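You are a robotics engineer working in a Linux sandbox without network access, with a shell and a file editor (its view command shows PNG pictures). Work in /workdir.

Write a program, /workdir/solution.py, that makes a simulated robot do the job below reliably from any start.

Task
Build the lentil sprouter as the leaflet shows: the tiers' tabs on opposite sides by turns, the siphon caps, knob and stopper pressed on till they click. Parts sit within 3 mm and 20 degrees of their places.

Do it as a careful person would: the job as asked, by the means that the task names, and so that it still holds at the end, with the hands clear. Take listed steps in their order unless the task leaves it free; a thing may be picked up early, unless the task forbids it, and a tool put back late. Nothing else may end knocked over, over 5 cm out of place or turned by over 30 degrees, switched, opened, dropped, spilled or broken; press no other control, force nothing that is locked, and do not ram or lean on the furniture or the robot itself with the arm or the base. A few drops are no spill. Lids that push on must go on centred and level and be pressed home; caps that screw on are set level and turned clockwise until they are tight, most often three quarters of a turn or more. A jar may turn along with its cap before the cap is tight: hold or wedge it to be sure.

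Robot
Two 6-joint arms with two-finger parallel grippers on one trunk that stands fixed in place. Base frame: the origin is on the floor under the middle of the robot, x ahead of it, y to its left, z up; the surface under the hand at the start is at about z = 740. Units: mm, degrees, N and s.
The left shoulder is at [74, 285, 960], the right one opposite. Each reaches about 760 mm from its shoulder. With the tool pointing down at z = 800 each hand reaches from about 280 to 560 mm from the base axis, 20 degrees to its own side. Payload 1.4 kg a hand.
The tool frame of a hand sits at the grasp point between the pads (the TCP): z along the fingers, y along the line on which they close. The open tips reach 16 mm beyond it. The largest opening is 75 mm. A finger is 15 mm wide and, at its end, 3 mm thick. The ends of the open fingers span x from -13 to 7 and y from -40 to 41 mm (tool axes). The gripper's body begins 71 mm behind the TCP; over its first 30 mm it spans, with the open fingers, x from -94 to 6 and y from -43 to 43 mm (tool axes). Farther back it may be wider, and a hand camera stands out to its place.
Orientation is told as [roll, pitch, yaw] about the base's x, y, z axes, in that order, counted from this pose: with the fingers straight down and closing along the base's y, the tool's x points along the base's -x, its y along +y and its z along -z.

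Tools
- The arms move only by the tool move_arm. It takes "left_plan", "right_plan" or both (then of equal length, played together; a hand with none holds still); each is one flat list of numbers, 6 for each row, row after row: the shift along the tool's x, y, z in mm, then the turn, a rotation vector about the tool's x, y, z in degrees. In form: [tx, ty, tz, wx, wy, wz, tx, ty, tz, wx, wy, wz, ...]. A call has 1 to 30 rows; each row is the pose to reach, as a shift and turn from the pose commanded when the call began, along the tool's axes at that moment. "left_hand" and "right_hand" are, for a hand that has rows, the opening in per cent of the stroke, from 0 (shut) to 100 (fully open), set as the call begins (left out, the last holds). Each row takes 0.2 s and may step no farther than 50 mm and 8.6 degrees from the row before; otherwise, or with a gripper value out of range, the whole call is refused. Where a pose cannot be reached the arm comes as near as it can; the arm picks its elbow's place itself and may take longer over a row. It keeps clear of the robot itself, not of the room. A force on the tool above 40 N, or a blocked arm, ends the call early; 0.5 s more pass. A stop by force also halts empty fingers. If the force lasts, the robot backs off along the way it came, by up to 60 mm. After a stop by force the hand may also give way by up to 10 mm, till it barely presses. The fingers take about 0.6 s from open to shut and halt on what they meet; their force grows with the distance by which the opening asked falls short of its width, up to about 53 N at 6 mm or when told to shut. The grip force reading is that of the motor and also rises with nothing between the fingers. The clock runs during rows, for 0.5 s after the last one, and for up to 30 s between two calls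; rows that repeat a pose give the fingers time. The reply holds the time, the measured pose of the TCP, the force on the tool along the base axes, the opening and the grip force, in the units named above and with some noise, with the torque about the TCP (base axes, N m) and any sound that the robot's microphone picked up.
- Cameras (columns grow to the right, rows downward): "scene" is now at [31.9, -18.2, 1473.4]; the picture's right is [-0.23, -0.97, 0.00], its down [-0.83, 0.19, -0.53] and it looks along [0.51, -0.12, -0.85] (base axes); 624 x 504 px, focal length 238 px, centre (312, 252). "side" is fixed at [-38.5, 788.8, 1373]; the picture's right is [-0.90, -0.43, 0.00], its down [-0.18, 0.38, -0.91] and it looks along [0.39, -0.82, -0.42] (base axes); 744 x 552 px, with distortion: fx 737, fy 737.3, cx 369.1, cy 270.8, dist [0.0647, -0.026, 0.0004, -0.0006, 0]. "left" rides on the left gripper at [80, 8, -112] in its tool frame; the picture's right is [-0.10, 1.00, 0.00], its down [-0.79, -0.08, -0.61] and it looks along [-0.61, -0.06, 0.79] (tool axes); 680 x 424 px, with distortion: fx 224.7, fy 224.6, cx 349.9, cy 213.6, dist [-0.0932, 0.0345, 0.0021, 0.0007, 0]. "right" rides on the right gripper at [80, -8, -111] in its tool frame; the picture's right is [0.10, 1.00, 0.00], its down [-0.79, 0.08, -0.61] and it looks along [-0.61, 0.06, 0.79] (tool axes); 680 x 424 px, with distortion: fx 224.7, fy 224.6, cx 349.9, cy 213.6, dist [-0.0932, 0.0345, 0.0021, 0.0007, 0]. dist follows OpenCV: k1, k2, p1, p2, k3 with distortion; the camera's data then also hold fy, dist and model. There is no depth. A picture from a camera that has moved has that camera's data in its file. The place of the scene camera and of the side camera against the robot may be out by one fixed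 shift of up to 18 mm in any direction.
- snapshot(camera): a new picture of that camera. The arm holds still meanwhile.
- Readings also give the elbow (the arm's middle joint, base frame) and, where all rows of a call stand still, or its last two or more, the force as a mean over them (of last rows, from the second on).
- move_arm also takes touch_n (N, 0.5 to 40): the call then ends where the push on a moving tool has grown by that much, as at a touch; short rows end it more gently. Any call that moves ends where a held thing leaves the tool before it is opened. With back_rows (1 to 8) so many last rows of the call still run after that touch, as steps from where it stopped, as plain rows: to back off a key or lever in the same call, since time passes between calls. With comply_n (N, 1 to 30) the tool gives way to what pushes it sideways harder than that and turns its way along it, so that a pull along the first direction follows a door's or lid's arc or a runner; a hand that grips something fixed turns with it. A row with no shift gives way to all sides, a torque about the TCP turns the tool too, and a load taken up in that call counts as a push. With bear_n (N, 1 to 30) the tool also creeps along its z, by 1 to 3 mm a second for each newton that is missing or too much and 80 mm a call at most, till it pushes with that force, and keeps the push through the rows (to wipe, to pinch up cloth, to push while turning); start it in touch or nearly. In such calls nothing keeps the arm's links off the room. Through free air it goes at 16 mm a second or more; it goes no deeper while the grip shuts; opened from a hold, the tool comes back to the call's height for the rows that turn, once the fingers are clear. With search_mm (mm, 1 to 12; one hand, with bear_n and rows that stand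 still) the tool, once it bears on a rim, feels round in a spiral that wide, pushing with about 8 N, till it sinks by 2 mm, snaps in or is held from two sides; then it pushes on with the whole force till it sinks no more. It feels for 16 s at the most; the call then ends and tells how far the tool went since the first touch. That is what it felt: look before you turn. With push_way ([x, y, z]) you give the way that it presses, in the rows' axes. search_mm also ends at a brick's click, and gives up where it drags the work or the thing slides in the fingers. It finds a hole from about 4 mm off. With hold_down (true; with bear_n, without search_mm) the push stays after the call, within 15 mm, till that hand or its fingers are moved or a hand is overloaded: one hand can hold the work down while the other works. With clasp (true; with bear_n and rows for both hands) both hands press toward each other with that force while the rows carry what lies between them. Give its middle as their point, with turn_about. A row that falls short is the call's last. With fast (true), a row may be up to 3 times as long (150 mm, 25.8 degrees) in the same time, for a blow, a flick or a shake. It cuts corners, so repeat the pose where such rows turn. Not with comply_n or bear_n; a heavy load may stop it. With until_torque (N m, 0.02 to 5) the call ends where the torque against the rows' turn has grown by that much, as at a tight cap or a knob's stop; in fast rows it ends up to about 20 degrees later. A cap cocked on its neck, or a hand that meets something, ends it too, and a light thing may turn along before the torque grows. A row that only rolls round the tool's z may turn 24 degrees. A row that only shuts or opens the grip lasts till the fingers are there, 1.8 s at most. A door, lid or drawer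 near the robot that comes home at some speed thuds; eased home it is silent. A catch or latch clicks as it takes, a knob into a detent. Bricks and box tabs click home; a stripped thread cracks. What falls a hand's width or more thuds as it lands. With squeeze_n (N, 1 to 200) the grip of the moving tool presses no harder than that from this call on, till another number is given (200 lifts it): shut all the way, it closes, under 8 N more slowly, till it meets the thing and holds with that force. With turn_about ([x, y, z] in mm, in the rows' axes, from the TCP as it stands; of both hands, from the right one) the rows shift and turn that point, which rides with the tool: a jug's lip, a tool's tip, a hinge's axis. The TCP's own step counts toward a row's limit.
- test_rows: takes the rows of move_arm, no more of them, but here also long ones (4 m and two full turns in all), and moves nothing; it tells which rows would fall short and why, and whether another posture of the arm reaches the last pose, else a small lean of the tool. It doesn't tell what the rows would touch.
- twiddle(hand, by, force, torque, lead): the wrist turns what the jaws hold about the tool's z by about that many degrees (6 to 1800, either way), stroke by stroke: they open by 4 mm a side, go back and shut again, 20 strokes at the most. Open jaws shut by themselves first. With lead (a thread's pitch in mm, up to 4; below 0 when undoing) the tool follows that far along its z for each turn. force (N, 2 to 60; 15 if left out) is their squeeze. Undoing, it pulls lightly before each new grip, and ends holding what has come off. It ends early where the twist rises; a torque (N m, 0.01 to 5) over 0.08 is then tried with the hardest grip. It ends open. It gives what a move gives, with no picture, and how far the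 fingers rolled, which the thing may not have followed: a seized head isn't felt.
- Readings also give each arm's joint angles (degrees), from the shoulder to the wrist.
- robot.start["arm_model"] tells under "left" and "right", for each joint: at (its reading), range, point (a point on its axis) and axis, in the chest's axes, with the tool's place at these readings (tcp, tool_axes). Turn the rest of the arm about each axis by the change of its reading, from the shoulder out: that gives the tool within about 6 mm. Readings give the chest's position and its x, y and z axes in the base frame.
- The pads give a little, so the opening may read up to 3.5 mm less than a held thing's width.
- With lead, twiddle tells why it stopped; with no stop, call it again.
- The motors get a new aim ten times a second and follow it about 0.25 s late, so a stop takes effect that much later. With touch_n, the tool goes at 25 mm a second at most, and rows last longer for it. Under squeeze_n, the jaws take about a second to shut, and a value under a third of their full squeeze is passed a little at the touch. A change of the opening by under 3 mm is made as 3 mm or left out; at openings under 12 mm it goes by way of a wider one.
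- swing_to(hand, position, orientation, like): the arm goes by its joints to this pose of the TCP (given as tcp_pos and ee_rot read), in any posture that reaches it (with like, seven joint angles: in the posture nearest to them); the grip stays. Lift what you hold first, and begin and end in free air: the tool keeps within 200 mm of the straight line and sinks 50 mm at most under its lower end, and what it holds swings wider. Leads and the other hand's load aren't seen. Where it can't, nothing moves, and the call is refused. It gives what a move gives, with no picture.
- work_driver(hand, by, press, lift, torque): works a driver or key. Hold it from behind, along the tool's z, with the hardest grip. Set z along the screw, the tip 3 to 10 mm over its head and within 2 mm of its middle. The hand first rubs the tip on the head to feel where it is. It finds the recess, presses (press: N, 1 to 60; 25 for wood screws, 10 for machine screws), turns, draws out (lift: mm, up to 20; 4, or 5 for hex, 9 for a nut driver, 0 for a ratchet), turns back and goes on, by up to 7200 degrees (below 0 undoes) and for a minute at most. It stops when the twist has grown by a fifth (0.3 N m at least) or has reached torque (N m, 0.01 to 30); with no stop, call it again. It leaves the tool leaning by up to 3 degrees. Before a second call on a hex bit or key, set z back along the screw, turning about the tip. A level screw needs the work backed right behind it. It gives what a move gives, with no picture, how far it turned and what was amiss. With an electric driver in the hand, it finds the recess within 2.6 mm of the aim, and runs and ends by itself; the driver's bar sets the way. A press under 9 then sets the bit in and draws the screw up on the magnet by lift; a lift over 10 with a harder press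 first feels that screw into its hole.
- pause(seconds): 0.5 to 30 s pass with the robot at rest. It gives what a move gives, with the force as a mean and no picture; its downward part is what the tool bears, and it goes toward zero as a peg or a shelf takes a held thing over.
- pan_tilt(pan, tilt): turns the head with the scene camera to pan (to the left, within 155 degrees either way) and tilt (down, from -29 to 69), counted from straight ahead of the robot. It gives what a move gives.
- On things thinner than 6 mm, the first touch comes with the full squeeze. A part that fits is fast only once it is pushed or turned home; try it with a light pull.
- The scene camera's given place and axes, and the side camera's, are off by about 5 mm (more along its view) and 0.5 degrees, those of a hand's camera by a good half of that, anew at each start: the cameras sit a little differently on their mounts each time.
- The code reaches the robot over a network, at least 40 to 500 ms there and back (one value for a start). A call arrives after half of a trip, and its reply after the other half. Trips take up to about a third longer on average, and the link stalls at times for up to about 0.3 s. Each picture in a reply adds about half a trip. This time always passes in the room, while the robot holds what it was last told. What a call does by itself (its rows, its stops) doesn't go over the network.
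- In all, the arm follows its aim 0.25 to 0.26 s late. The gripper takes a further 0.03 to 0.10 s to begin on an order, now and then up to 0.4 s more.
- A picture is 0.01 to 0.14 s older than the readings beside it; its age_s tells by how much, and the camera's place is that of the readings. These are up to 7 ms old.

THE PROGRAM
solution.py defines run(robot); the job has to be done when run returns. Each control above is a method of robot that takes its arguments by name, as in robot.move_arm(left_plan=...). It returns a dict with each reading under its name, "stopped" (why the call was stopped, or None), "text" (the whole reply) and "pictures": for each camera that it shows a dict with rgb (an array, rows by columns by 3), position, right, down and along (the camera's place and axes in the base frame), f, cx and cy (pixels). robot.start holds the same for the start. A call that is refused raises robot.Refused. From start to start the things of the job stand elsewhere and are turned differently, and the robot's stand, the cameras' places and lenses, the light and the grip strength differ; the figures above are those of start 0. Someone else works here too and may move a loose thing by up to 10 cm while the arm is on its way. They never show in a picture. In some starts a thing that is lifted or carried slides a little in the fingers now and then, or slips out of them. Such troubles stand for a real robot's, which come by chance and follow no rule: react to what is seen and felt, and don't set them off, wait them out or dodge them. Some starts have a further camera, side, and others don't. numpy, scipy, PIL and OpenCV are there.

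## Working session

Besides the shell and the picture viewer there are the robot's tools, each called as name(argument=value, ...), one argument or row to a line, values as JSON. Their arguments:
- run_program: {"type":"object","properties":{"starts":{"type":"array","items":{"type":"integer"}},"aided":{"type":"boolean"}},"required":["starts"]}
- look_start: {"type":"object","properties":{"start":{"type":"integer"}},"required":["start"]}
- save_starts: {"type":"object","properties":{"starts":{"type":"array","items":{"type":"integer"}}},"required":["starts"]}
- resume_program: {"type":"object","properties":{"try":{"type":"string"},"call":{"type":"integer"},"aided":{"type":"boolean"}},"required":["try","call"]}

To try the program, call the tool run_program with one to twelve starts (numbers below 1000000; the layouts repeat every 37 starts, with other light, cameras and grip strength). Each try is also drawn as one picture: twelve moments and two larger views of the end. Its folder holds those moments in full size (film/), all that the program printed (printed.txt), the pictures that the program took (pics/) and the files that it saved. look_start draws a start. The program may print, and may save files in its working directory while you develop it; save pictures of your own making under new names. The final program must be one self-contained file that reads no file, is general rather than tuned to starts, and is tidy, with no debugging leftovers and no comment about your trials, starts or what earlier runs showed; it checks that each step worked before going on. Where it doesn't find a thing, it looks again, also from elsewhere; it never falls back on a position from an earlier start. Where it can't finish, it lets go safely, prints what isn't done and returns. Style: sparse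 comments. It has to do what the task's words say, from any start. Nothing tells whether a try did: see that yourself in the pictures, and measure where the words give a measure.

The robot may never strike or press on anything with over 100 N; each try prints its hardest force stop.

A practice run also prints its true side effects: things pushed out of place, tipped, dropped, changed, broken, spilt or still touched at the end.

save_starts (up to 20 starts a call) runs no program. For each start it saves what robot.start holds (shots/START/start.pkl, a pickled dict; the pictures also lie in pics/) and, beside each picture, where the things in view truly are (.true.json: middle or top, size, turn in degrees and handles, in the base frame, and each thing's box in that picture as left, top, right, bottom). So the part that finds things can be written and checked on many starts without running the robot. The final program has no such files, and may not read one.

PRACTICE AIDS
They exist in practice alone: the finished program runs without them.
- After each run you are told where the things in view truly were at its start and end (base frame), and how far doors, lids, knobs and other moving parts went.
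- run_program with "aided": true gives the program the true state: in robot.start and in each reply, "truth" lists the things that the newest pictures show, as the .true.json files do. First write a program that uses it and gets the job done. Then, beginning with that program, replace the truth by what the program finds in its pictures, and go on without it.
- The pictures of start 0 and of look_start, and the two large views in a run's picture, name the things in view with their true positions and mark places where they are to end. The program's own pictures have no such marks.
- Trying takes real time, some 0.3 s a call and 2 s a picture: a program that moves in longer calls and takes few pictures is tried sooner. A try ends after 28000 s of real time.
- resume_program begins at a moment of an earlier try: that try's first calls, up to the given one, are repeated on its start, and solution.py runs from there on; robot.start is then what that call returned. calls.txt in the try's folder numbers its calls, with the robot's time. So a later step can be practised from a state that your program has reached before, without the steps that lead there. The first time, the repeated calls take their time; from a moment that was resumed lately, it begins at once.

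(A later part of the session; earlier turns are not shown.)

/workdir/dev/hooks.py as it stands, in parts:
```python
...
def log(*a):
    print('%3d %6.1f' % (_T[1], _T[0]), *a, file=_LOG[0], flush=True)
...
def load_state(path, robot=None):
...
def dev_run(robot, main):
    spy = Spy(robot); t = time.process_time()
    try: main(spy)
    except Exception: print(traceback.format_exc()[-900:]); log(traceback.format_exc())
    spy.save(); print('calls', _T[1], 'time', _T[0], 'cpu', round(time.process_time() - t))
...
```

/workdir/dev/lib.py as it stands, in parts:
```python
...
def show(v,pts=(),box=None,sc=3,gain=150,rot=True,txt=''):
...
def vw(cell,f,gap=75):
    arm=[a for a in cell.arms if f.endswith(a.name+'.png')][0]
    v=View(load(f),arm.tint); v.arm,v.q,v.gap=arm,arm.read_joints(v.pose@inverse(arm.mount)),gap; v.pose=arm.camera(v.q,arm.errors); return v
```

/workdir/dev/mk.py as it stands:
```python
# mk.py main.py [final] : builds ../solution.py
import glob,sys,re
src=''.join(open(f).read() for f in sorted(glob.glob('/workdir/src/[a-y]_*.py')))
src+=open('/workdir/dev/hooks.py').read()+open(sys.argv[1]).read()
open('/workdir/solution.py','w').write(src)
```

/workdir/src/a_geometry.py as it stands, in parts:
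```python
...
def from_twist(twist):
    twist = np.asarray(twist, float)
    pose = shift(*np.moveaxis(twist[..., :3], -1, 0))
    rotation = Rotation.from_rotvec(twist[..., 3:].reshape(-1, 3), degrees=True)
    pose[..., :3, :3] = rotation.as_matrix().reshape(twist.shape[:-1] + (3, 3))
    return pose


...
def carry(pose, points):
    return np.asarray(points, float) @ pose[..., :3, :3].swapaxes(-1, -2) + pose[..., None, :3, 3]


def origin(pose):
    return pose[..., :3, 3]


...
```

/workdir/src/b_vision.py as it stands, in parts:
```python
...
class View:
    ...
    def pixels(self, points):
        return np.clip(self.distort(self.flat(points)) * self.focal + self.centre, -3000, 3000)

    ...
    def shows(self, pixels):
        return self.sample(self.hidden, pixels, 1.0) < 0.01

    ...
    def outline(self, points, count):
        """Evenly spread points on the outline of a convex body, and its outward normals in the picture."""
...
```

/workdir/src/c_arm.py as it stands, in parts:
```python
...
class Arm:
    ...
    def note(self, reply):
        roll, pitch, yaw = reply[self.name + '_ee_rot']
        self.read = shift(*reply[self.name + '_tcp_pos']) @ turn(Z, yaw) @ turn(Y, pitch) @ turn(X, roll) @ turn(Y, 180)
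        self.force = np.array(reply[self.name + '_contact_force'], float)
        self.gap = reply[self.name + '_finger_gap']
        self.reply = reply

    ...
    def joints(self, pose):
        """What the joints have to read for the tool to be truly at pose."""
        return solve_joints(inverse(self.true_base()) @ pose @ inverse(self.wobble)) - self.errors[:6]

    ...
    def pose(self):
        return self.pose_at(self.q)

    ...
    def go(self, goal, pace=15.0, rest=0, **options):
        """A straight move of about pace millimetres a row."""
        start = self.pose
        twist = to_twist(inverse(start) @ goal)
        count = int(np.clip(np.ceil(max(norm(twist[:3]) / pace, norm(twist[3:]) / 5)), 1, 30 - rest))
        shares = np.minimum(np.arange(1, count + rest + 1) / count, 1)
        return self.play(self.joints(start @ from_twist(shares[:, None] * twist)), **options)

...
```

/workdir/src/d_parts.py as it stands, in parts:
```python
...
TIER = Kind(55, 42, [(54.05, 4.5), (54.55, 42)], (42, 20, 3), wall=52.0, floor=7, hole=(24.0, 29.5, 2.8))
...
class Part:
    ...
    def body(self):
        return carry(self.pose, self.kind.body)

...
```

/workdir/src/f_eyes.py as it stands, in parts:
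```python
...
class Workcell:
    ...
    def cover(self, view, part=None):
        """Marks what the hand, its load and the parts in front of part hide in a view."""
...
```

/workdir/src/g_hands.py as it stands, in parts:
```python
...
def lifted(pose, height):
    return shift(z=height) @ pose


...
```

```bash
cd /workdir; sed -n '/^ 2[2-9]/,/^ 41/p' runs/016_start2/out.txt | grep -v -e 'sight [ysokl]' | cut -c1-210 | sed 's/stopped in row \([0-9]*\).*/STOP \1/' | head -50; cd dev; cat > t6.py <<'E'
exec(open('lib.py').read())
c=load_state(glob.glob('../runs/016_start2/state_033*')[0]); arm=c.arms[0]
v=vw(c,'../runs/016_start2/pics/041_right.png',arm.gap); v.pose=arm.pose@from_twist(arm.errors[12:])@arm.mount
part=arm.held; c.cover(v,part)
b=carry(arm.pose@arm.grip,TIER.body)
o=v.outline(b,160)[0]; px=v.pixels(o)
ob=v.outline(c.bowl.body(),100)[0]
cv2.imwrite('a.png',show(v,[o[v.shows(px)],ob],sc=2,gain=130))
E
python t6.py
```

```text
 22   52.3   play right 26 {'right_hand': 32.0} -> [ 622.76 -322.13  816.26] err [1.73 1.47 1.03 0.23 0.09 0.4 ] F [ 2.7 -1.2  0. ] gap 24.0 None None []
 23   52.3     sight bowl         d 285 shown 0.59 q 0.82 [ 0.92 -4.66  1.12]
 23   52.3     sight green tier   d 160 shown 0.92 q 0.80 [ 0.55 -2.04  0.36]
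 23   52.3   look right 6 wobble [ 0.55  0.01  0.93 -0.04  0.12  0.06] miss [-0.72  0.54 -1.52 -0.05  0.04  0.04 -4.38 -0.28 -5.47  0.26 -0.46  0.45 -5.75  1.59 -4.66  1.3  -0.01  1.17]
 24   53.9   play right 3 {'touch_n': 5.0} -> [ 625.04 -322.72  807.52] err [-3.39 -0.81 -2.73  0.36  0.1   0.07] F [-1.1  1.1 -0.1] gap 24.0 None None []
 25   54.9   play right 2 {'touch_n': 5.0} -> [ 624.46 -323.28  804.04] err [-0.3  -0.71 -0.89  0.05 -0.1  -0.15] F [ 0.6 -0.4 -0.6] gap 24.0 None None []
 26   54.9     sight bowl         d 284 shown 0.56 q 0.66 [ 0.45 -4.45 -0.51]
 26   54.9     sight green tier   d 153 shown 0.89 q 0.80 [ 0.29 -1.1  -1.47]
 26   54.9   look right 6 wobble [ 0.29  0.72  0.49 -0.13  0.09 -0.04] miss [-1.96  0.67 -4.19 -0.06 -0.12  0.13 -3.24 -0.4  -3.87  0.19 -0.28  0.41 -6.27  1.25 -4.99  2.81 -0.13  2.53]
 27   57.2   play right 5 {'touch_n': 5.0} -> [ 623.48 -322.43  778.59] err [-0.06  0.56 -0.41 -0.23 -0.15 -0.39] F [ 1.   0.3 -0.4] gap 24.0 None None []
 28   57.2     sight bowl         d 279 shown 0.42 q 0.51 [-0.08 -2.19 -1.64]
 28   57.2     sight green tier   d 144 shown 0.86 q 0.44 [ 0.22  0.47 -1.88]
 28   57.2   look right 4 wobble [ 0.12  0.58 -0.04 -0.07  0.04 -0.02] miss [-7.26 -0.82 -9.35  0.   -0.07 -0.11 -7.4   0.53 -5.73  2.96  0.03  2.76]
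 29   59.2   play right 4 {'right_hand': 0.0} -> [ 624.04 -322.44  778.45] err [-0.51 -0.19  0.66  0.08 -0.09 -0.21] F [ 1.1 -1.   2.1] gap 3.2 None None []
 29   59.2 grip green tier [-0.22 -0.6  -0.52 -0.08  0.38 -0.47]
 30   60.8   play right 4 {} -> [ 621.73 -321.57  813.87] err [ 3.68  2.34  2.9  -0.47  0.19  0.43] F [-1.7  0.7 -0.6] gap 3.2 None None []
 30   60.8 travel right [ 662.72 -129.17  854.55] [ 19.63  62.59  45.3   32.01 115.65  33.56] cost 323 room 15 33
 31   65.5   play right 20 {} -> [ 662.42 -129.73  851.83] err [ 2.   -0.82  1.82 -0.14  0.59 -0.4 ] F [ 3.2  0.8 -0.9] gap 3.2 None None []
 32   65.5   held green tier shown 0.80 q 0.42 [ 4.77  0.96 -0.87] sd [0.46 0.52 0.31]
 33   65.5 TRUTH sprouter catch bowl [ 649. -189.  765.] yaw -89.0 tilt 0 [740.0, 790.0]
 33   65.5 TRUTH green sprouting tier [ 652.95 -191.05  833.  ] yaw -84.0 tilt 1 [810.0, 855.0]
 34   67.0   play right 2 {} -> [ 662.87 -128.84  844.72] err [-1.56  0.56 -1.39  0.29 -0.05 -0.05] F [-2.2 -1.2 -0.8] gap 3.2 None None []
 35   68.3   play right 2 {} -> [ 663.69 -129.91  835.54] err [-0.12 -0.45  1.5   0.12 -0.3   0.34] F [ 3.3  1.3 -0.7] gap 3.2 None None []
 36   69.2   play right 1 {} -> [ 663.91 -130.    834.52] err [-2.45 -0.23 -0.38 -0.02 -0.29  0.2 ] F [-1.4 -0.3 -1.9] gap 3.2 None None []
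 36   69.2 nest from [ 1.28 -0.75 11.83]
 37   69.2 TRUTH sprouter catch bowl [ 649. -189.  765.] yaw -89.0 tilt 0 [740.0, 790.0]
 37   69.2 TRUTH green sprouting tier [ 653.95 -190.05  816.  ] yaw -84.0 tilt 0 [795.0, 838.0]
 38   71.7   play right 9 {'touch_n': 4} -> [ 664.91 -129.49  828.28] err [-8.52  1.18 -5.16  0.2  -1.1   0.31] F [-0.3  0.3  0. ] gap 3.2 STOP 8
 39   73.0   play right 5 {'touch_n': 4} -> [ 666.1  -129.36  828.63] err [-9.53  1.75 -4.62 -0.2  -0.91  0.33] F [-0.8  0.1 -0.3] gap 3.2 STOP 3
 39   73.0 nest at [ 3.91 -0.12  5.74]
 40   73.0 TRUTH sprouter catch bowl [ 649. -189.  765.] yaw -89.0 tilt 0 [740.0, 790.0]
 40   73.0 TRUTH green sprouting tier [ 656.95 -189.05  811.  ] yaw -84.0 tilt 1 [789.0, 832.0]
 41   75.1   play right 4 {'right_hand': 32.0} -> [ 664.54 -128.91  828.87] err [ 0.92 -0.07 -1.3  -0.19  0.73 -0.18] F [-2.  -0.3  0. ] gap 24.4 None None []
```

View /workdir/dev/a.png

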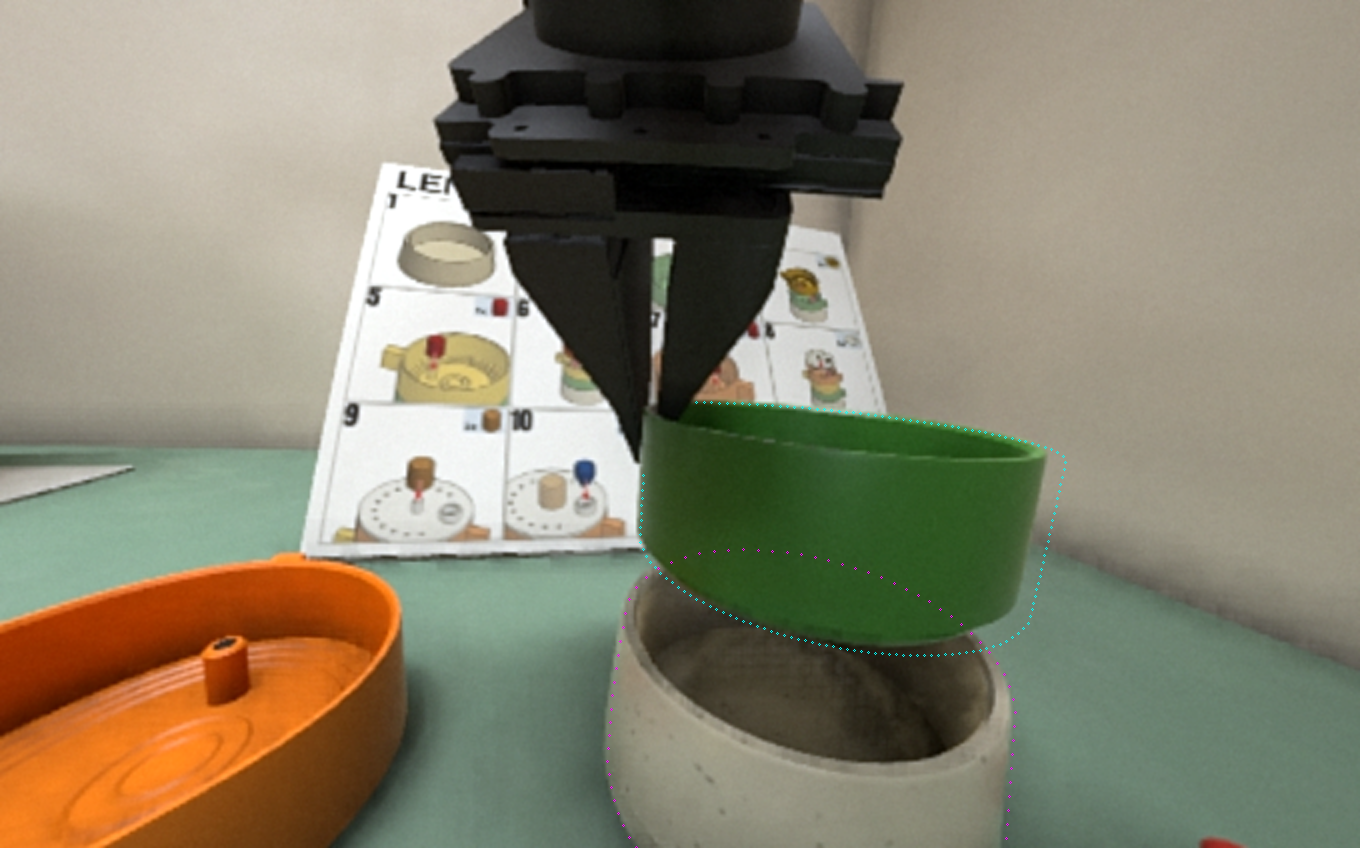

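```bash
cd /workdir; cat > dev/x6.py <<'E'
def main(robot):
    c = load_state('/workdir/runs/016_start2/state_033_over_green.pkl', robot)
    arm = c.arms[0]
    home = arm.pose
    def rep(tag, goal): log('RES', tag, origin(arm.pose - goal), 'dq', arm.q - arm.joints(goal))
    for rest in (0, 3):
        for rnd in range(2):
            arm.go(lifted(home, 22), 10)
            for h in (14, 8, 4, 1, -2, -5):
                arm.go(lifted(home, h), 6, rest=rest); rep('rest%d h%d' % (rest, h), lifted(home, h))
            for k in range(2):
                arm.note(robot.pause(seconds=1)); rep('pause', lifted(home, -5))
    for pace in (1.0, 2.0):
        for rnd in range(2):
            arm.go(lifted(home, 22), 10)
            for h in (14, 5, -5):
                arm.go(lifted(home, h), pace); rep('slow%d h%d' % (pace, h), lifted(home, h))
def run(robot): dev_run(robot, main)
E
cd dev; python mk.py x6.py
```

```text
(no output)
```

resume_program(
  try="016_start2",
  call=33,
)

```text
start 2: the program ran to its end; ended at 147 s after 52 calls; force stops 0; side effects: sprouter green is still touched; picture: runs/017_start2/film.png
truly, at the start (base frame, mm): sprouter catch bowl middle [649.0, -189.0, 765.0], turned -89.0 degrees; green sprouting tier middle [682.0, -360.0, 761.0], turned -9.0 degrees; yellow sprouting tier middle [497.0, 58.0, 761.0], turned 58.0 degrees; orange sprouting tier middle [675.0, -11.0, 761.0], turned 6.0 degrees; sprouter lid middle [507.0, -381.0, 752.0], turned -69.0 degrees; siphon cap middle [463.0, -172.0, 749.0], turned -164.0 degrees; siphon cap middle [582.0, -272.0, 751.0], turned -109.0 degrees; siphon cap middle [453.0, -244.0, 749.0], turned -149.0 degrees; wooden lid knob middle [400.0, -151.0, 754.0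], turned -168.0 degrees; filler stopper middle [428.0, -279.0, 752.0], turned 11.0 degrees; vent cap middle [449.0, 188.0, 748.0], turned -89.0 degrees; wing nut middle [452.0, 328.0, 750.0], turned -59.0 degrees; stuffer crosshead middle [543.0, 250.0, 751.0], turned -85.0 degrees
truly, at the end (base frame, mm): sprouter catch bowl middle [649.0, -189.0, 765.0], turned -89.0 degrees; green sprouting tier middle [654.0, -201.0, 828.0], turned -84.0 degrees; yellow sprouting tier middle [497.0, 58.0, 761.0], turned 58.0 degrees; orange sprouting tier middle [675.0, -11.0, 761.0], turned 6.0 degrees; sprouter lid middle [507.0, -381.0, 752.0], turned -69.0 degrees; siphon cap middle [463.0, -172.0, 749.0], turned -164.0 degrees; siphon cap middle [582.0, -272.0, 751.0], turned -109.0 degrees; siphon cap middle [453.0, -244.0, 749.0], turned -149.0 degrees; wooden lid knob middle [400.0, -151.0, 754.0], turned -168.0 degrees; filler stopper middle [428.0, -279.0, 752.0], turned 11.0 degrees; leaflet middle [898.0, -185.0, 873.0], turned -89.0 degrees; hand wheel middle [639.0, 186.0, 752.0], turned -89.0 degrees; vent cap middle [449.0, 188.0, 748.0], turned -89.0 degrees; wing nut middle [451.0, 413.0, 750.0], turned -119.0 degrees; stuffer crosshead middle [543.0, 250.0, 751.0], turned -85.0 degrees; stuffer piston middle [683.0, 282.0, 822.0], turned -149.0 degrees
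calls 85 time 146.5 cpu 0
```

```bash
cd /workdir; grep RES runs/017_start2/out.txt | cut -c12-
```

```text
RES rest0 h14 [-1.06  0.1   1.55] dq [ 0.07 -0.07 -0.29  0.61  0.16  0.17]
RES rest0 h8 [-0.91 -1.42 -2.59] dq [-0.07  0.49 -0.62  0.76  0.11  0.12]
RES rest0 h4 [-0.06  0.18 -2.55] dq [ 0.06  0.47 -0.41  0.2   0.17  0.09]
RES rest0 h1 [ 0.21 -1.28 -0.9 ] dq [-0.12 -0.05  0.3  -0.25  0.03  0.13]
RES rest0 h-2 [-0.15  0.4   0.07] dq [ 0.06 -0.32  0.71 -0.62  0.06 -0.08]
RES rest0 h-5 [0.94 1.12 4.82] dq [ 0.09 -0.36 -0.16  0.02  0.07 -0.06]
RES pause [1.25 1.13 4.71] dq [ 0.05 -0.34 -0.15 -0.08 -0.04 -0.12]
RES pause [1.25 1.23 4.71] dq [ 0.06 -0.33 -0.18 -0.07 -0.03 -0.11]
RES rest0 h14 [-1.34 -0.71 -1.12] dq [-0.02  0.05 -0.03  0.41 -0.01 -0.08]
RES rest0 h8 [1.54 1.02 2.01] dq [ 0.02  0.96 -2.36  1.49 -0.09 -0.08]
RES rest0 h4 [-1.84 -0.75 -5.51] dq [-0.02  0.24  0.5  -0.09 -0.06  0.1 ]
RES rest0 h1 [ 0.45 -0.25  0.82] dq [-0.05 -0.6   1.18 -1.06 -0.05  0.07]
RES rest0 h-2 [2.81 1.57 4.97] dq [ 0.06  0.02 -0.8  -0.02  0.08  0.05]
RES rest0 h-5 [-2.13 -0.47 -3.94] dq [ 0.03 -0.16  1.03 -0.45 -0.    0.02]
RES pause [-2.24 -0.48 -4.02] dq [ 0.06 -0.1   0.91 -0.32  0.1   0.07]
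RES pause [-2.24 -0.48 -4.02] dq [ 0.06 -0.1   0.91 -0.32  0.1   0.07]
RES rest3 h14 [-3.   -1.15 -4.77] dq [ 0.01 -0.21  1.18 -0.22  0.07  0.1 ]
RES rest3 h8 [1.09 0.17 2.32] dq [-0.04 -0.49  0.69 -0.8  -0.1  -0.19]
RES rest3 h4 [0.36 0.91 2.48] dq [ 0.05 -0.04 -0.43  0.29 -0.1  -0.26]
RES rest3 h1 [0.88 1.11 1.06] dq [ 0.05  0.17 -0.51  0.14 -0.08 -0.06]
RES rest3 h-2 [-2.99 -1.1  -6.16] dq [-0.01  0.22  0.56  0.15 -0.08 -0.04]
RES rest3 h-5 [2.78 1.46 5.  ] dq [ 0.05  0.37 -1.6   0.71  0.12  0.25]
RES pause [1.2  0.52 2.25] dq [ 0.    0.21 -0.85  0.48  0.04  0.27]
RES pause [1.2  0.52 2.25] dq [ 0.    0.21 -0.85  0.48  0.04  0.27]
RES rest3 h14 [-0.82 -0.28  2.01] dq [ 0.01 -0.41  0.35  0.08  0.05  0.15]
RES rest3 h8 [0.79 0.23 1.8 ] dq [-0.01  0.35 -1.09  0.74 -0.01 -0.01]
RES rest3 h4 [-1.25 -0.94 -4.8 ] dq [-0.02  0.42  0.02  0.18  0.08  0.08]
RES rest3 h1 [0.49 0.31 0.39] dq [ 0.06  0.07 -0.13 -0.06  0.21  0.04]
RES rest3 h-2 [-0.06 -0.99 -0.1 ] dq [-0.13 -0.13  0.23 -0.11 -0.25 -0.29]
RES rest3 h-5 [0.74 1.01 2.55] dq [ 0.05 -0.12 -0.22  0.02 -0.09 -0.19]
RES pause [0.74 1.01 2.55] dq [ 0.05 -0.12 -0.22  0.02 -0.09 -0.19]
RES pause [0.65 0.91 2.45] dq [ 0.04 -0.17 -0.1  -0.05 -0.1  -0.2 ]
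RES slow1 h14 [-1.43 -1.12 -2.3 ] dq [-0.06  0.13  0.03  0.37 -0.07 -0.13]
RES slow1 h5 [1.38 0.23 4.71] dq [ 0.01  0.55 -2.11  1.52  0.15 -0.01]
RES slow1 h-5 [-1.08  0.54 -1.44] dq [ 0.15  0.2  -0.17  0.31  0.27  0.05]
RES slow1 h14 [-2.16 -1.31 -2.83] dq [-0.03 -0.57  1.62 -0.74  0.01 -0.08]
RES slow1 h5 [1.57 0.42 1.51] dq [-0.03  0.9  -2.14  1.35 -0.05 -0.03]
RES slow1 h-5 [-1.94 -0.86 -4.13] dq [ 0.01 -0.04  0.82 -0.31  0.07  0.03]
RES slow2 h14 [-0.34 -1.08 -0.06] dq [-0.1   0.1  -0.29  0.43 -0.07 -0.02]
RES slow2 h5 [-1.8   0.24 -0.6 ] dq [ 0.07  0.31 -0.76  1.12 -0.05  0.03]
RES slow2 h-5 [-0.65  0.66 -4.8 ] dq [ 0.04  0.19  0.63 -0.65 -0.1   0.2 ]
RES slow2 h14 [-0.12 -0.86 -0.09] dq [-0.1  -0.08  0.14  0.01 -0.07  0.11]
RES slow2 h5 [-1.37  0.27 -1.05] dq [ 0.05  0.03  0.01  0.34 -0.03  0.16]
RES slow2 h-5 [ 0.42 -0.    1.  ] dq [ 0.03  0.13 -0.45  0.3   0.15 -0.  ]
```

```bash
cd /workdir; ls; ls src dev runs; wc -l src/*.py dev/*.py
```

```text
dev
pics
runs
shots
solution.py
src
start0
dev:
a.png
all.txt
b.png
ba-0.9.pkl
ba.py
ba0.9.pkl
ba0.pkl
base0.py
cam.py
crop.py
f1.py
f2.py
fit0.py
fr.pkl
g1.py
g2.py
g3.py
g4.py
h1.py
hooks.py
k1.py
k10.pkl
k2.py
k3.pkl
k3.py
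k5.pkl
kin.py
lay.py
lf.png
lg.sh
lib.py
mk.py
s1.py
sheet.py
sheet0.png
sheet12.png
sheet24.png
sheet36.png
side.png
t1.py
t2.py
t3.py
t4.py
t5.py
t6.py
truth.py
v1.py
x1.py
x2.py
x3.py
x4.py
x5.py
x6.py
x7.py

runs:
002_start1
004_start3
005_start3
006_start10
006_start3
006_start5
007_start3
008_start3
008_start7
009_start3
010_start3
011_start3
012_start3
013_start3
014_start3
015_start3
016_start2
017_start2

src:
a_geometry.py
b_vision.py
c_arm.py
d_parts.py
e_room.py
f_eyes.py
g_hands.py
h_build.py
   138 src/a_geometry.py
   162 src/b_vision.py
   246 src/c_arm.py
   124 src/d_parts.py
    67 src/e_room.py
   350 src/f_eyes.py
   226 src/g_hands.py
   125 src/h_build.py
    54 dev/ba.py
    19 dev/base0.py
    24 dev/cam.py
    14 dev/crop.py
    14 dev/f1.py
    28 dev/f2.py
    74 dev/fit0.py
    12 dev/g1.py
    27 dev/g2.py
    20 dev/g3.py
    23 dev/g4.py
    21 dev/h1.py
    51 dev/hooks.py
    51 dev/k1.py
    48 dev/k2.py
    20 dev/k3.py
    16 dev/kin.py
    25 dev/lay.py
    39 dev/lib.py
     5 dev/mk.py
    11 dev/s1.py
    14 dev/sheet.py
    19 dev/t1.py
     5 dev/t2.py
    10 dev/t3.py
    19 dev/t4.py
    29 dev/t5.py
     8 dev/t6.py
     8 dev/truth.py
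    75 dev/v1.py
    16 dev/x1.py
    48 dev/x2.py
    19 dev/x3.py
    38 dev/x4.py
    42 dev/x5.py
    18 dev/x6.py
     3 dev/x7.py
  2405 total
```

```bash
cd /workdir; cat src/a_geometry.py src/b_vision.py
```

```text
"""Builds the lentil sprouter: bowl, three tiers with their siphon caps, lid, knob and stopper.

Poses are 4x4 matrices in the base frame (mm, degrees). The arms read their own pose some degrees
wrong, so every picture from a hand also refines a model of that error.
"""
import cv2
import numpy as np
from scipy import ndimage
from scipy.spatial.transform import Rotation

TABLE = 740.0
X, Y, Z = 0, 1, 2


class Failed(Exception):
    pass


# ---------------------------------------------------------------- geometry

def shift(x=0.0, y=0.0, z=0.0):
    offset = np.stack(np.broadcast_arrays(x, y, z), -1)
    pose = np.zeros(offset.shape[:-1] + (4, 4)) + np.eye(4)
    pose[..., :3, 3] = offset
    return pose


def turn(axis, degrees):
    angle = np.radians(degrees)
    i, j = (axis + 1) % 3, (axis + 2) % 3
    pose = np.zeros(np.shape(angle) + (4, 4)) + np.eye(4)
    pose[..., i, i] = pose[..., j, j] = np.cos(angle)
    pose[..., j, i] = np.sin(angle)
    pose[..., i, j] = -np.sin(angle)
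    return pose


def from_twist(twist):
    twist = np.asarray(twist, float)
    pose = shift(*np.moveaxis(twist[..., :3], -1, 0))
    rotation = Rotation.from_rotvec(twist[..., 3:].reshape(-1, 3), degrees=True)
    pose[..., :3, :3] = rotation.as_matrix().reshape(twist.shape[:-1] + (3, 3))
    return pose


def to_twist(pose):
    rotation = Rotation.from_matrix(pose[..., :3, :3].reshape(-1, 3, 3)).as_rotvec(degrees=True)
    return np.concatenate([pose[..., :3, 3], rotation.reshape(pose.shape[:-2] + (3,))], -1)


def inverse(pose):
    back = np.zeros_like(pose) + np.eye(4)
    back[..., :3, :3] = pose[..., :3, :3].swapaxes(-1, -2)
    back[..., :3, 3:] = -back[..., :3, :3] @ pose[..., :3, 3:]
    return back


def carry(pose, points):
    return np.asarray(points, float) @ pose[..., :3, :3].swapaxes(-1, -2) + pose[..., None, :3, 3]


def origin(pose):
    return pose[..., :3, 3]


def norm(vectors):
    return np.linalg.norm(vectors, axis=-1)


def wrap(degrees):
    return (degrees + 180) % 360 - 180


def bearing(vectors):
    return np.degrees(np.arctan2(vectors[..., 1], vectors[..., 0]))


def heading(degrees):
    return turn(Z, degrees)[..., :3, 0]


def ramp(values, low, high):
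    return np.clip((values - low) / (high - low), 0, 1)


def grid(*axes):
    return [a.ravel() for a in np.meshgrid(*[np.asarray(a, float) for a in axes], indexing='ij')]


def circle(radius, z, count=72, x=0.0):
    return heading(np.arange(count) * 360 / count) * radius + [x, 0, z]


def tool_pose(point, yaw, lean):
    """Fingers down at point, closing square to yaw, and pointing along yaw by lean degrees."""
    return shift(*np.moveaxis(np.asarray(point, float), -1, 0)) @ turn(Z, yaw) @ turn(Y, 180 - lean)


# ---------------------------------------------------------------- kinematics

SHOULDER, UPPER_ARM, FOREARM, WRIST, HAND = 20.0, 264.0, (-60.0, 245.0), 74.0, (43.6, 0.0, 166.5)
JOINT_LOW = np.array([-148, -88, 2, -88, 2, -118])
JOINT_HIGH = np.array([173, 118, 175, 88, 178, 118])
ELBOW_STRAIGHT = np.degrees(np.arctan2(-FOREARM[0], FOREARM[1]))


def links(q):
    """Frames of the elbow, the forearm's end, the wrist and the tool, from the arm's own base."""
    q = np.moveaxis(q, -1, 0)
    elbow = turn(Z, q[0]) @ shift(SHOULDER) @ turn(Y, q[1]) @ shift(z=UPPER_ARM) @ turn(Y, q[2])
    end = elbow @ shift(FOREARM[0], 0, FOREARM[1]) @ turn(Y, q[3])
    wrist = end @ shift(z=WRIST) @ turn(X, q[4] - 90)
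    return elbow, end, wrist, wrist @ turn(Z, q[5]) @ shift(*HAND)


def solve_joints(tool):
    """The joint angles, elbow up, for a tool pose given from the arm's base; NaN beyond reach."""
    wrist = origin(tool @ inverse(shift(*HAND)))
    q0 = bearing(wrist)
    local = turn(Z, -q0) @ tool
    pitch = np.degrees(np.arctan2(local[..., 0, 2], local[..., 2, 2])) % 360
    roll = -np.degrees(np.arcsin(np.clip(local[..., 1, 2], -1, 1)))
    q5 = bearing((turn(X, -roll) @ turn(Y, -pitch) @ local)[..., :3, 0])
    out = norm(wrist[..., :2]) - SHOULDER - WRIST * np.sin(np.radians(pitch))
    up = wrist[..., 2] - WRIST * np.cos(np.radians(pitch))
    forearm = np.hypot(*FOREARM)
    cosine = (out ** 2 + up ** 2 - UPPER_ARM ** 2 - forearm ** 2) / (2 * UPPER_ARM * forearm)
    bend = np.arccos(np.where(np.abs(cosine) <= 1, cosine, np.nan))
    q1 = np.degrees(np.arctan2(out, up) - np.arctan2(forearm * np.sin(bend), UPPER_ARM + forearm * cosine))
    q2 = np.degrees(bend) + ELBOW_STRAIGHT
    return np.stack([q0, q1, q2, pitch - q1 - q2, roll + 90, q5], -1)


def joint_room(q):
    """Degrees left to the nearest joint limit or to a nearly straight elbow."""
    room = np.minimum(q - JOINT_LOW, JOINT_HIGH - q).min(-1)
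    room = np.minimum(room, np.minimum(q[..., 2] - ELBOW_STRAIGHT - 12, 75 - np.abs(q[..., 4] - 90)))
    return np.nan_to_num(room, nan=-90.0)


# ---------------------------------------------------------------- pictures

def likeness(rgb, colour):
    """How well white-balanced pixels match a named colour, from 0 to 1."""
    red, green, blue = np.moveaxis(rgb, -1, 0)
    light = rgb.max(-1)
    a, b = red - (green + blue) / 2, 0.866 * (green - blue)
    hue, purity = np.degrees(np.arctan2(b, a)), np.hypot(a, b) / (light + 0.05)
    cool = (green - red) / (light + 0.05)
    if colour == 'white':
        return ramp(cool, 0.12, 0.04) * ramp(purity, 0.4, 0.3) * ramp(light, 0.25, 0.4)
    if colour == 'table':
        return ramp(cool, 0.04, 0.09) * ramp(purity, 0.42, 0.32) * ramp(np.abs(wrap(hue - 130)), 65, 50)
    if colour == 'black':
        return ramp(light, 0.7, 0.45) * ramp(cool, 0.12, 0.06)
    middle, half, pure = {'red': (0, 12.5, 0.3), 'orange': (23, 15, 0.3), 'wood': (35, 20, 0.2),
                          'yellow': (51, 17, 0.28), 'green': (117, 35, 0.35), 'blue': (-140, 42, 0.2)}[colour]
    return ramp(np.abs(wrap(hue - middle)), half + 4, half - 4) * ramp(purity, pure - 0.08, pure + 0.08)


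def table_tint(rgb):
    """The gains that balance a camera's colours, taken from the pale green table."""
    smooth = cv2.GaussianBlur(rgb.astype(np.float32), (0, 0), 1.2) + 4
    chroma = np.log(smooth / smooth[..., 1:2])
    red, blue = chroma[..., 0], chroma[..., 2]
    table = (red < -0.03) & (red > -0.35) & (blue > -0.45) & (blue < 0) & (smooth[..., 1] > 50)
    if table.sum() < 500:
        return np.ones(3)
    return np.exp(-np.median(chroma[table], 0) - [0.19, 0, 0.12])


class View:
    def __init__(self, picture, tint):
        self.focal = np.array([picture['f'], picture.get('fy', picture['f'])])
        self.centre = np.array([picture['cx'], picture['cy']])
        self.lens = np.array(picture.get('dist', np.zeros(5)), float)
        self.pose = shift(*picture['position'])
        u, _, vt = np.linalg.svd(np.column_stack([picture['right'], picture['down'], picture['along']]))
        self.pose[:3, :3] = u @ vt
        rgb = np.asarray(picture['rgb'], np.float32) * tint.astype(np.float32)
        smooth = cv2.GaussianBlur(rgb, (0, 0), 0.9)
        table = likeness(smooth / 100, 'table') > 0.5
        level = float(np.median(smooth[table][:, 1])) if table.sum() > 500 else 100.0
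        self.rgb, self.smooth = rgb / level, smooth / level
        self.hidden = np.zeros(rgb.shape[:2], np.float32)

    def distort(self, flat):
        k1, k2, p1, p2, k3 = self.lens
        x, y = flat[..., 0], flat[..., 1]
        r2 = x * x + y * y
        gain = 1 + r2 * (k1 + r2 * (k2 + r2 * k3))
        return np.stack([x * gain + 2 * p1 * x * y + p2 * (r2 + 2 * x * x),
                         y * gain + p1 * (r2 + 2 * y * y) + 2 * p2 * x * y], -1)

    def flat(self, points):
        local = (points - origin(self.pose)) @ self.pose[:3, :3]
        return local[..., :2] / np.maximum(local[..., 2:], 0.2 * norm(local)[..., None] + 1e-6)

    def pixels(self, points):
        return np.clip(self.distort(self.flat(points)) * self.focal + self.centre, -3000, 3000)

    def on_plane(self, pixels, height):
        flat = seen = (np.asarray(pixels, float) - self.centre) / self.focal
        for _ in range(15):
            flat = flat + 0.8 * (seen - self.distort(flat))
        rays = np.concatenate([flat, np.ones_like(flat[..., :1])], -1) @ self.pose[:3, :3].T
        return origin(self.pose) + rays * (height - self.pose[2, 3]) / np.minimum(rays[..., 2:], -1e-3)

    @staticmethod
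    def sample(image, pixels, outside=0.0):
        spots = pixels.reshape(-1, 2)
        coordinates = [spots[:, 1], spots[:, 0]]
        planes = [ndimage.map_coordinates(plane, coordinates, order=1, cval=outside)
                  for plane in np.moveaxis(np.atleast_3d(image), -1, 0)]
        return np.stack(planes, -1).reshape(pixels.shape[:-1] + image.shape[2:])

    def shows(self, pixels):
        return self.sample(self.hidden, pixels, 1.0) < 0.01

    def match(self, colour, pixels):
        return likeness(self.sample(self.smooth, pixels), colour)

    def outline(self, points, count):
        """Evenly spread points on the outline of a convex body, and its outward normals in the picture."""
        flat = self.flat(points)
        corners = cv2.convexHull(flat.astype(np.float32), returnPoints=False).ravel()
        corners = np.append(corners, corners[0])
        length = np.append(0, np.cumsum(norm(np.diff(flat[corners], axis=0))))
        places = np.arange(count) * length[-1] / count

        def along(offset):
            return np.stack([np.interp((places + offset) % length[-1], length, c) for c in points[corners].T], -1)

        step = length[-1] / 400
        tangent = self.pixels(along(step)) - self.pixels(along(-step))
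        return along(0), tangent[:, ::-1] * [1, -1] / (norm(tangent)[:, None] + 1e-9)

    def hide(self, points, margin):
        hull = cv2.convexHull(self.flat(points).astype(np.float32))[:, 0]
        fine = np.linspace(hull, np.roll(hull, -1, 0), 6, axis=1).reshape(-1, 2)
        polygon = np.round(np.clip(self.distort(fine) * self.focal + self.centre, -3000, 3000)).astype(np.int32)
        cv2.fillPoly(self.hidden, [polygon], 1.0)
        cv2.polylines(self.hidden, [polygon], True, 1.0, 2 * margin + 1)

    def edges(self, pixels, normals, colour, reach):
        """How far along each normal the colour ends, to a fraction of a pixel, and whether it does."""
        steps = np.arange(-reach - 3, reach + 3.01, 0.5)
        line = pixels[:, None] + steps[:, None] * normals[:, None]
        across = (normals[:, ::-1] * [1, -1])[:, None]
        profile = sum(self.sample(self.rgb, line + side * across) for side in (-1, 0, 1)) / 3
        total = np.cumsum(np.pad(likeness(profile, colour), ((0, 0), (1, 0))), 1)
        at = np.arange(6, len(steps) - 6)
        drop = (total[:, at] - total[:, at - 5] - total[:, at + 6] + total[:, at + 1]) / 5
        best = np.argmax(drop - 0.15 * np.abs(steps[at]) / reach, 1)
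        rows, offset = np.arange(len(pixels)), steps[at[best]]
        for _ in range(2):
            middle = np.clip(np.round((offset - steps[0]) * 2).astype(int), 5, len(steps) - 6)
            window = profile[rows[:, None], middle[:, None] + np.arange(-5, 6)]
            inner, outer = window[:, :2].mean(1), window[:, -2:].mean(1)
            contrast = axis = inner - outer
            if colour != 'black':
                shade = outer / (norm(outer)[:, None] + 1e-9)
                axis = contrast - 0.9 * (contrast * shade).sum(1, keepdims=True) * shade
            share = ((window - outer[:, None]) * axis[:, None]).sum(-1)
            share = np.clip(share / np.maximum((contrast * axis).sum(1, keepdims=True), 1e-4), -0.1, 1.1)
            offset = steps[middle] + 0.5 * (share[:, 2:-2].sum(1) - 3.5)
        return offset, drop[rows, best] > 0.45


class Fit:
    """Shifts bodies until their outline lies on the edge of their colour in a view."""

    def __init__(self, view, bodies, colour, spread, reaches=(6, 4, 2.5, 2.5), count=120, usable=None):
        prior = np.diag(np.asarray(spread, float) ** -2.0)
        self.shift = np.zeros(3)
        for reach in reaches:
            outlines = [view.outline(body + self.shift, count) for body in bodies]
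            points, normals = (np.vstack(column) for column in zip(*outlines))
            pixels = view.pixels(points)
            shown = view.shows(pixels) & (usable(points - self.shift) if usable else True)
            offset, found = view.edges(pixels, normals, colour, reach)
            slope = np.stack([((view.pixels(points + 0.01 * axis) - pixels) * normals).sum(1) / 0.01
                              for axis in np.eye(3)], 1)
            step = np.zeros(3)
            for scale in (reach, reach / 3, reach / 5):
                weight = (found & shown) / (1 + ((offset - slope @ step) / scale) ** 2)
                normal = slope.T * weight @ slope
                step = np.linalg.solve(normal + prior, slope.T * weight @ offset - prior @ self.shift)
            self.shift = self.shift + step
        miss = offset - slope @ step
        self.shown = shown.mean()
        self.quality = (found & shown & (np.abs(miss) < 1)).sum() / max(shown.sum(), 10)
        self.misfit = np.where(found, np.minimum(miss ** 2 / 2, 1), 1)[shown].mean() if shown.any() else 1.0
        # Blur and shading move whole stretches of an edge together, which limits what many points can tell.
        nx, ny = normals.T
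        warps = np.stack([np.ones_like(nx), nx, ny, nx * nx - ny * ny, 2 * nx * ny], 1)
        root = np.sqrt(weight)[:, None]
        trust = root * np.linalg.inv(0.5 ** 2 * np.eye(len(nx)) + 0.2 ** 2 * (root * warps) @ (root * warps).T) * root.T
        self.covariance = np.linalg.inv(slope.T @ trust @ slope + np.eye(3) / 100 ** 2)
        self.free_shift = self.shift + self.covariance @ slope.T @ trust @ miss
```

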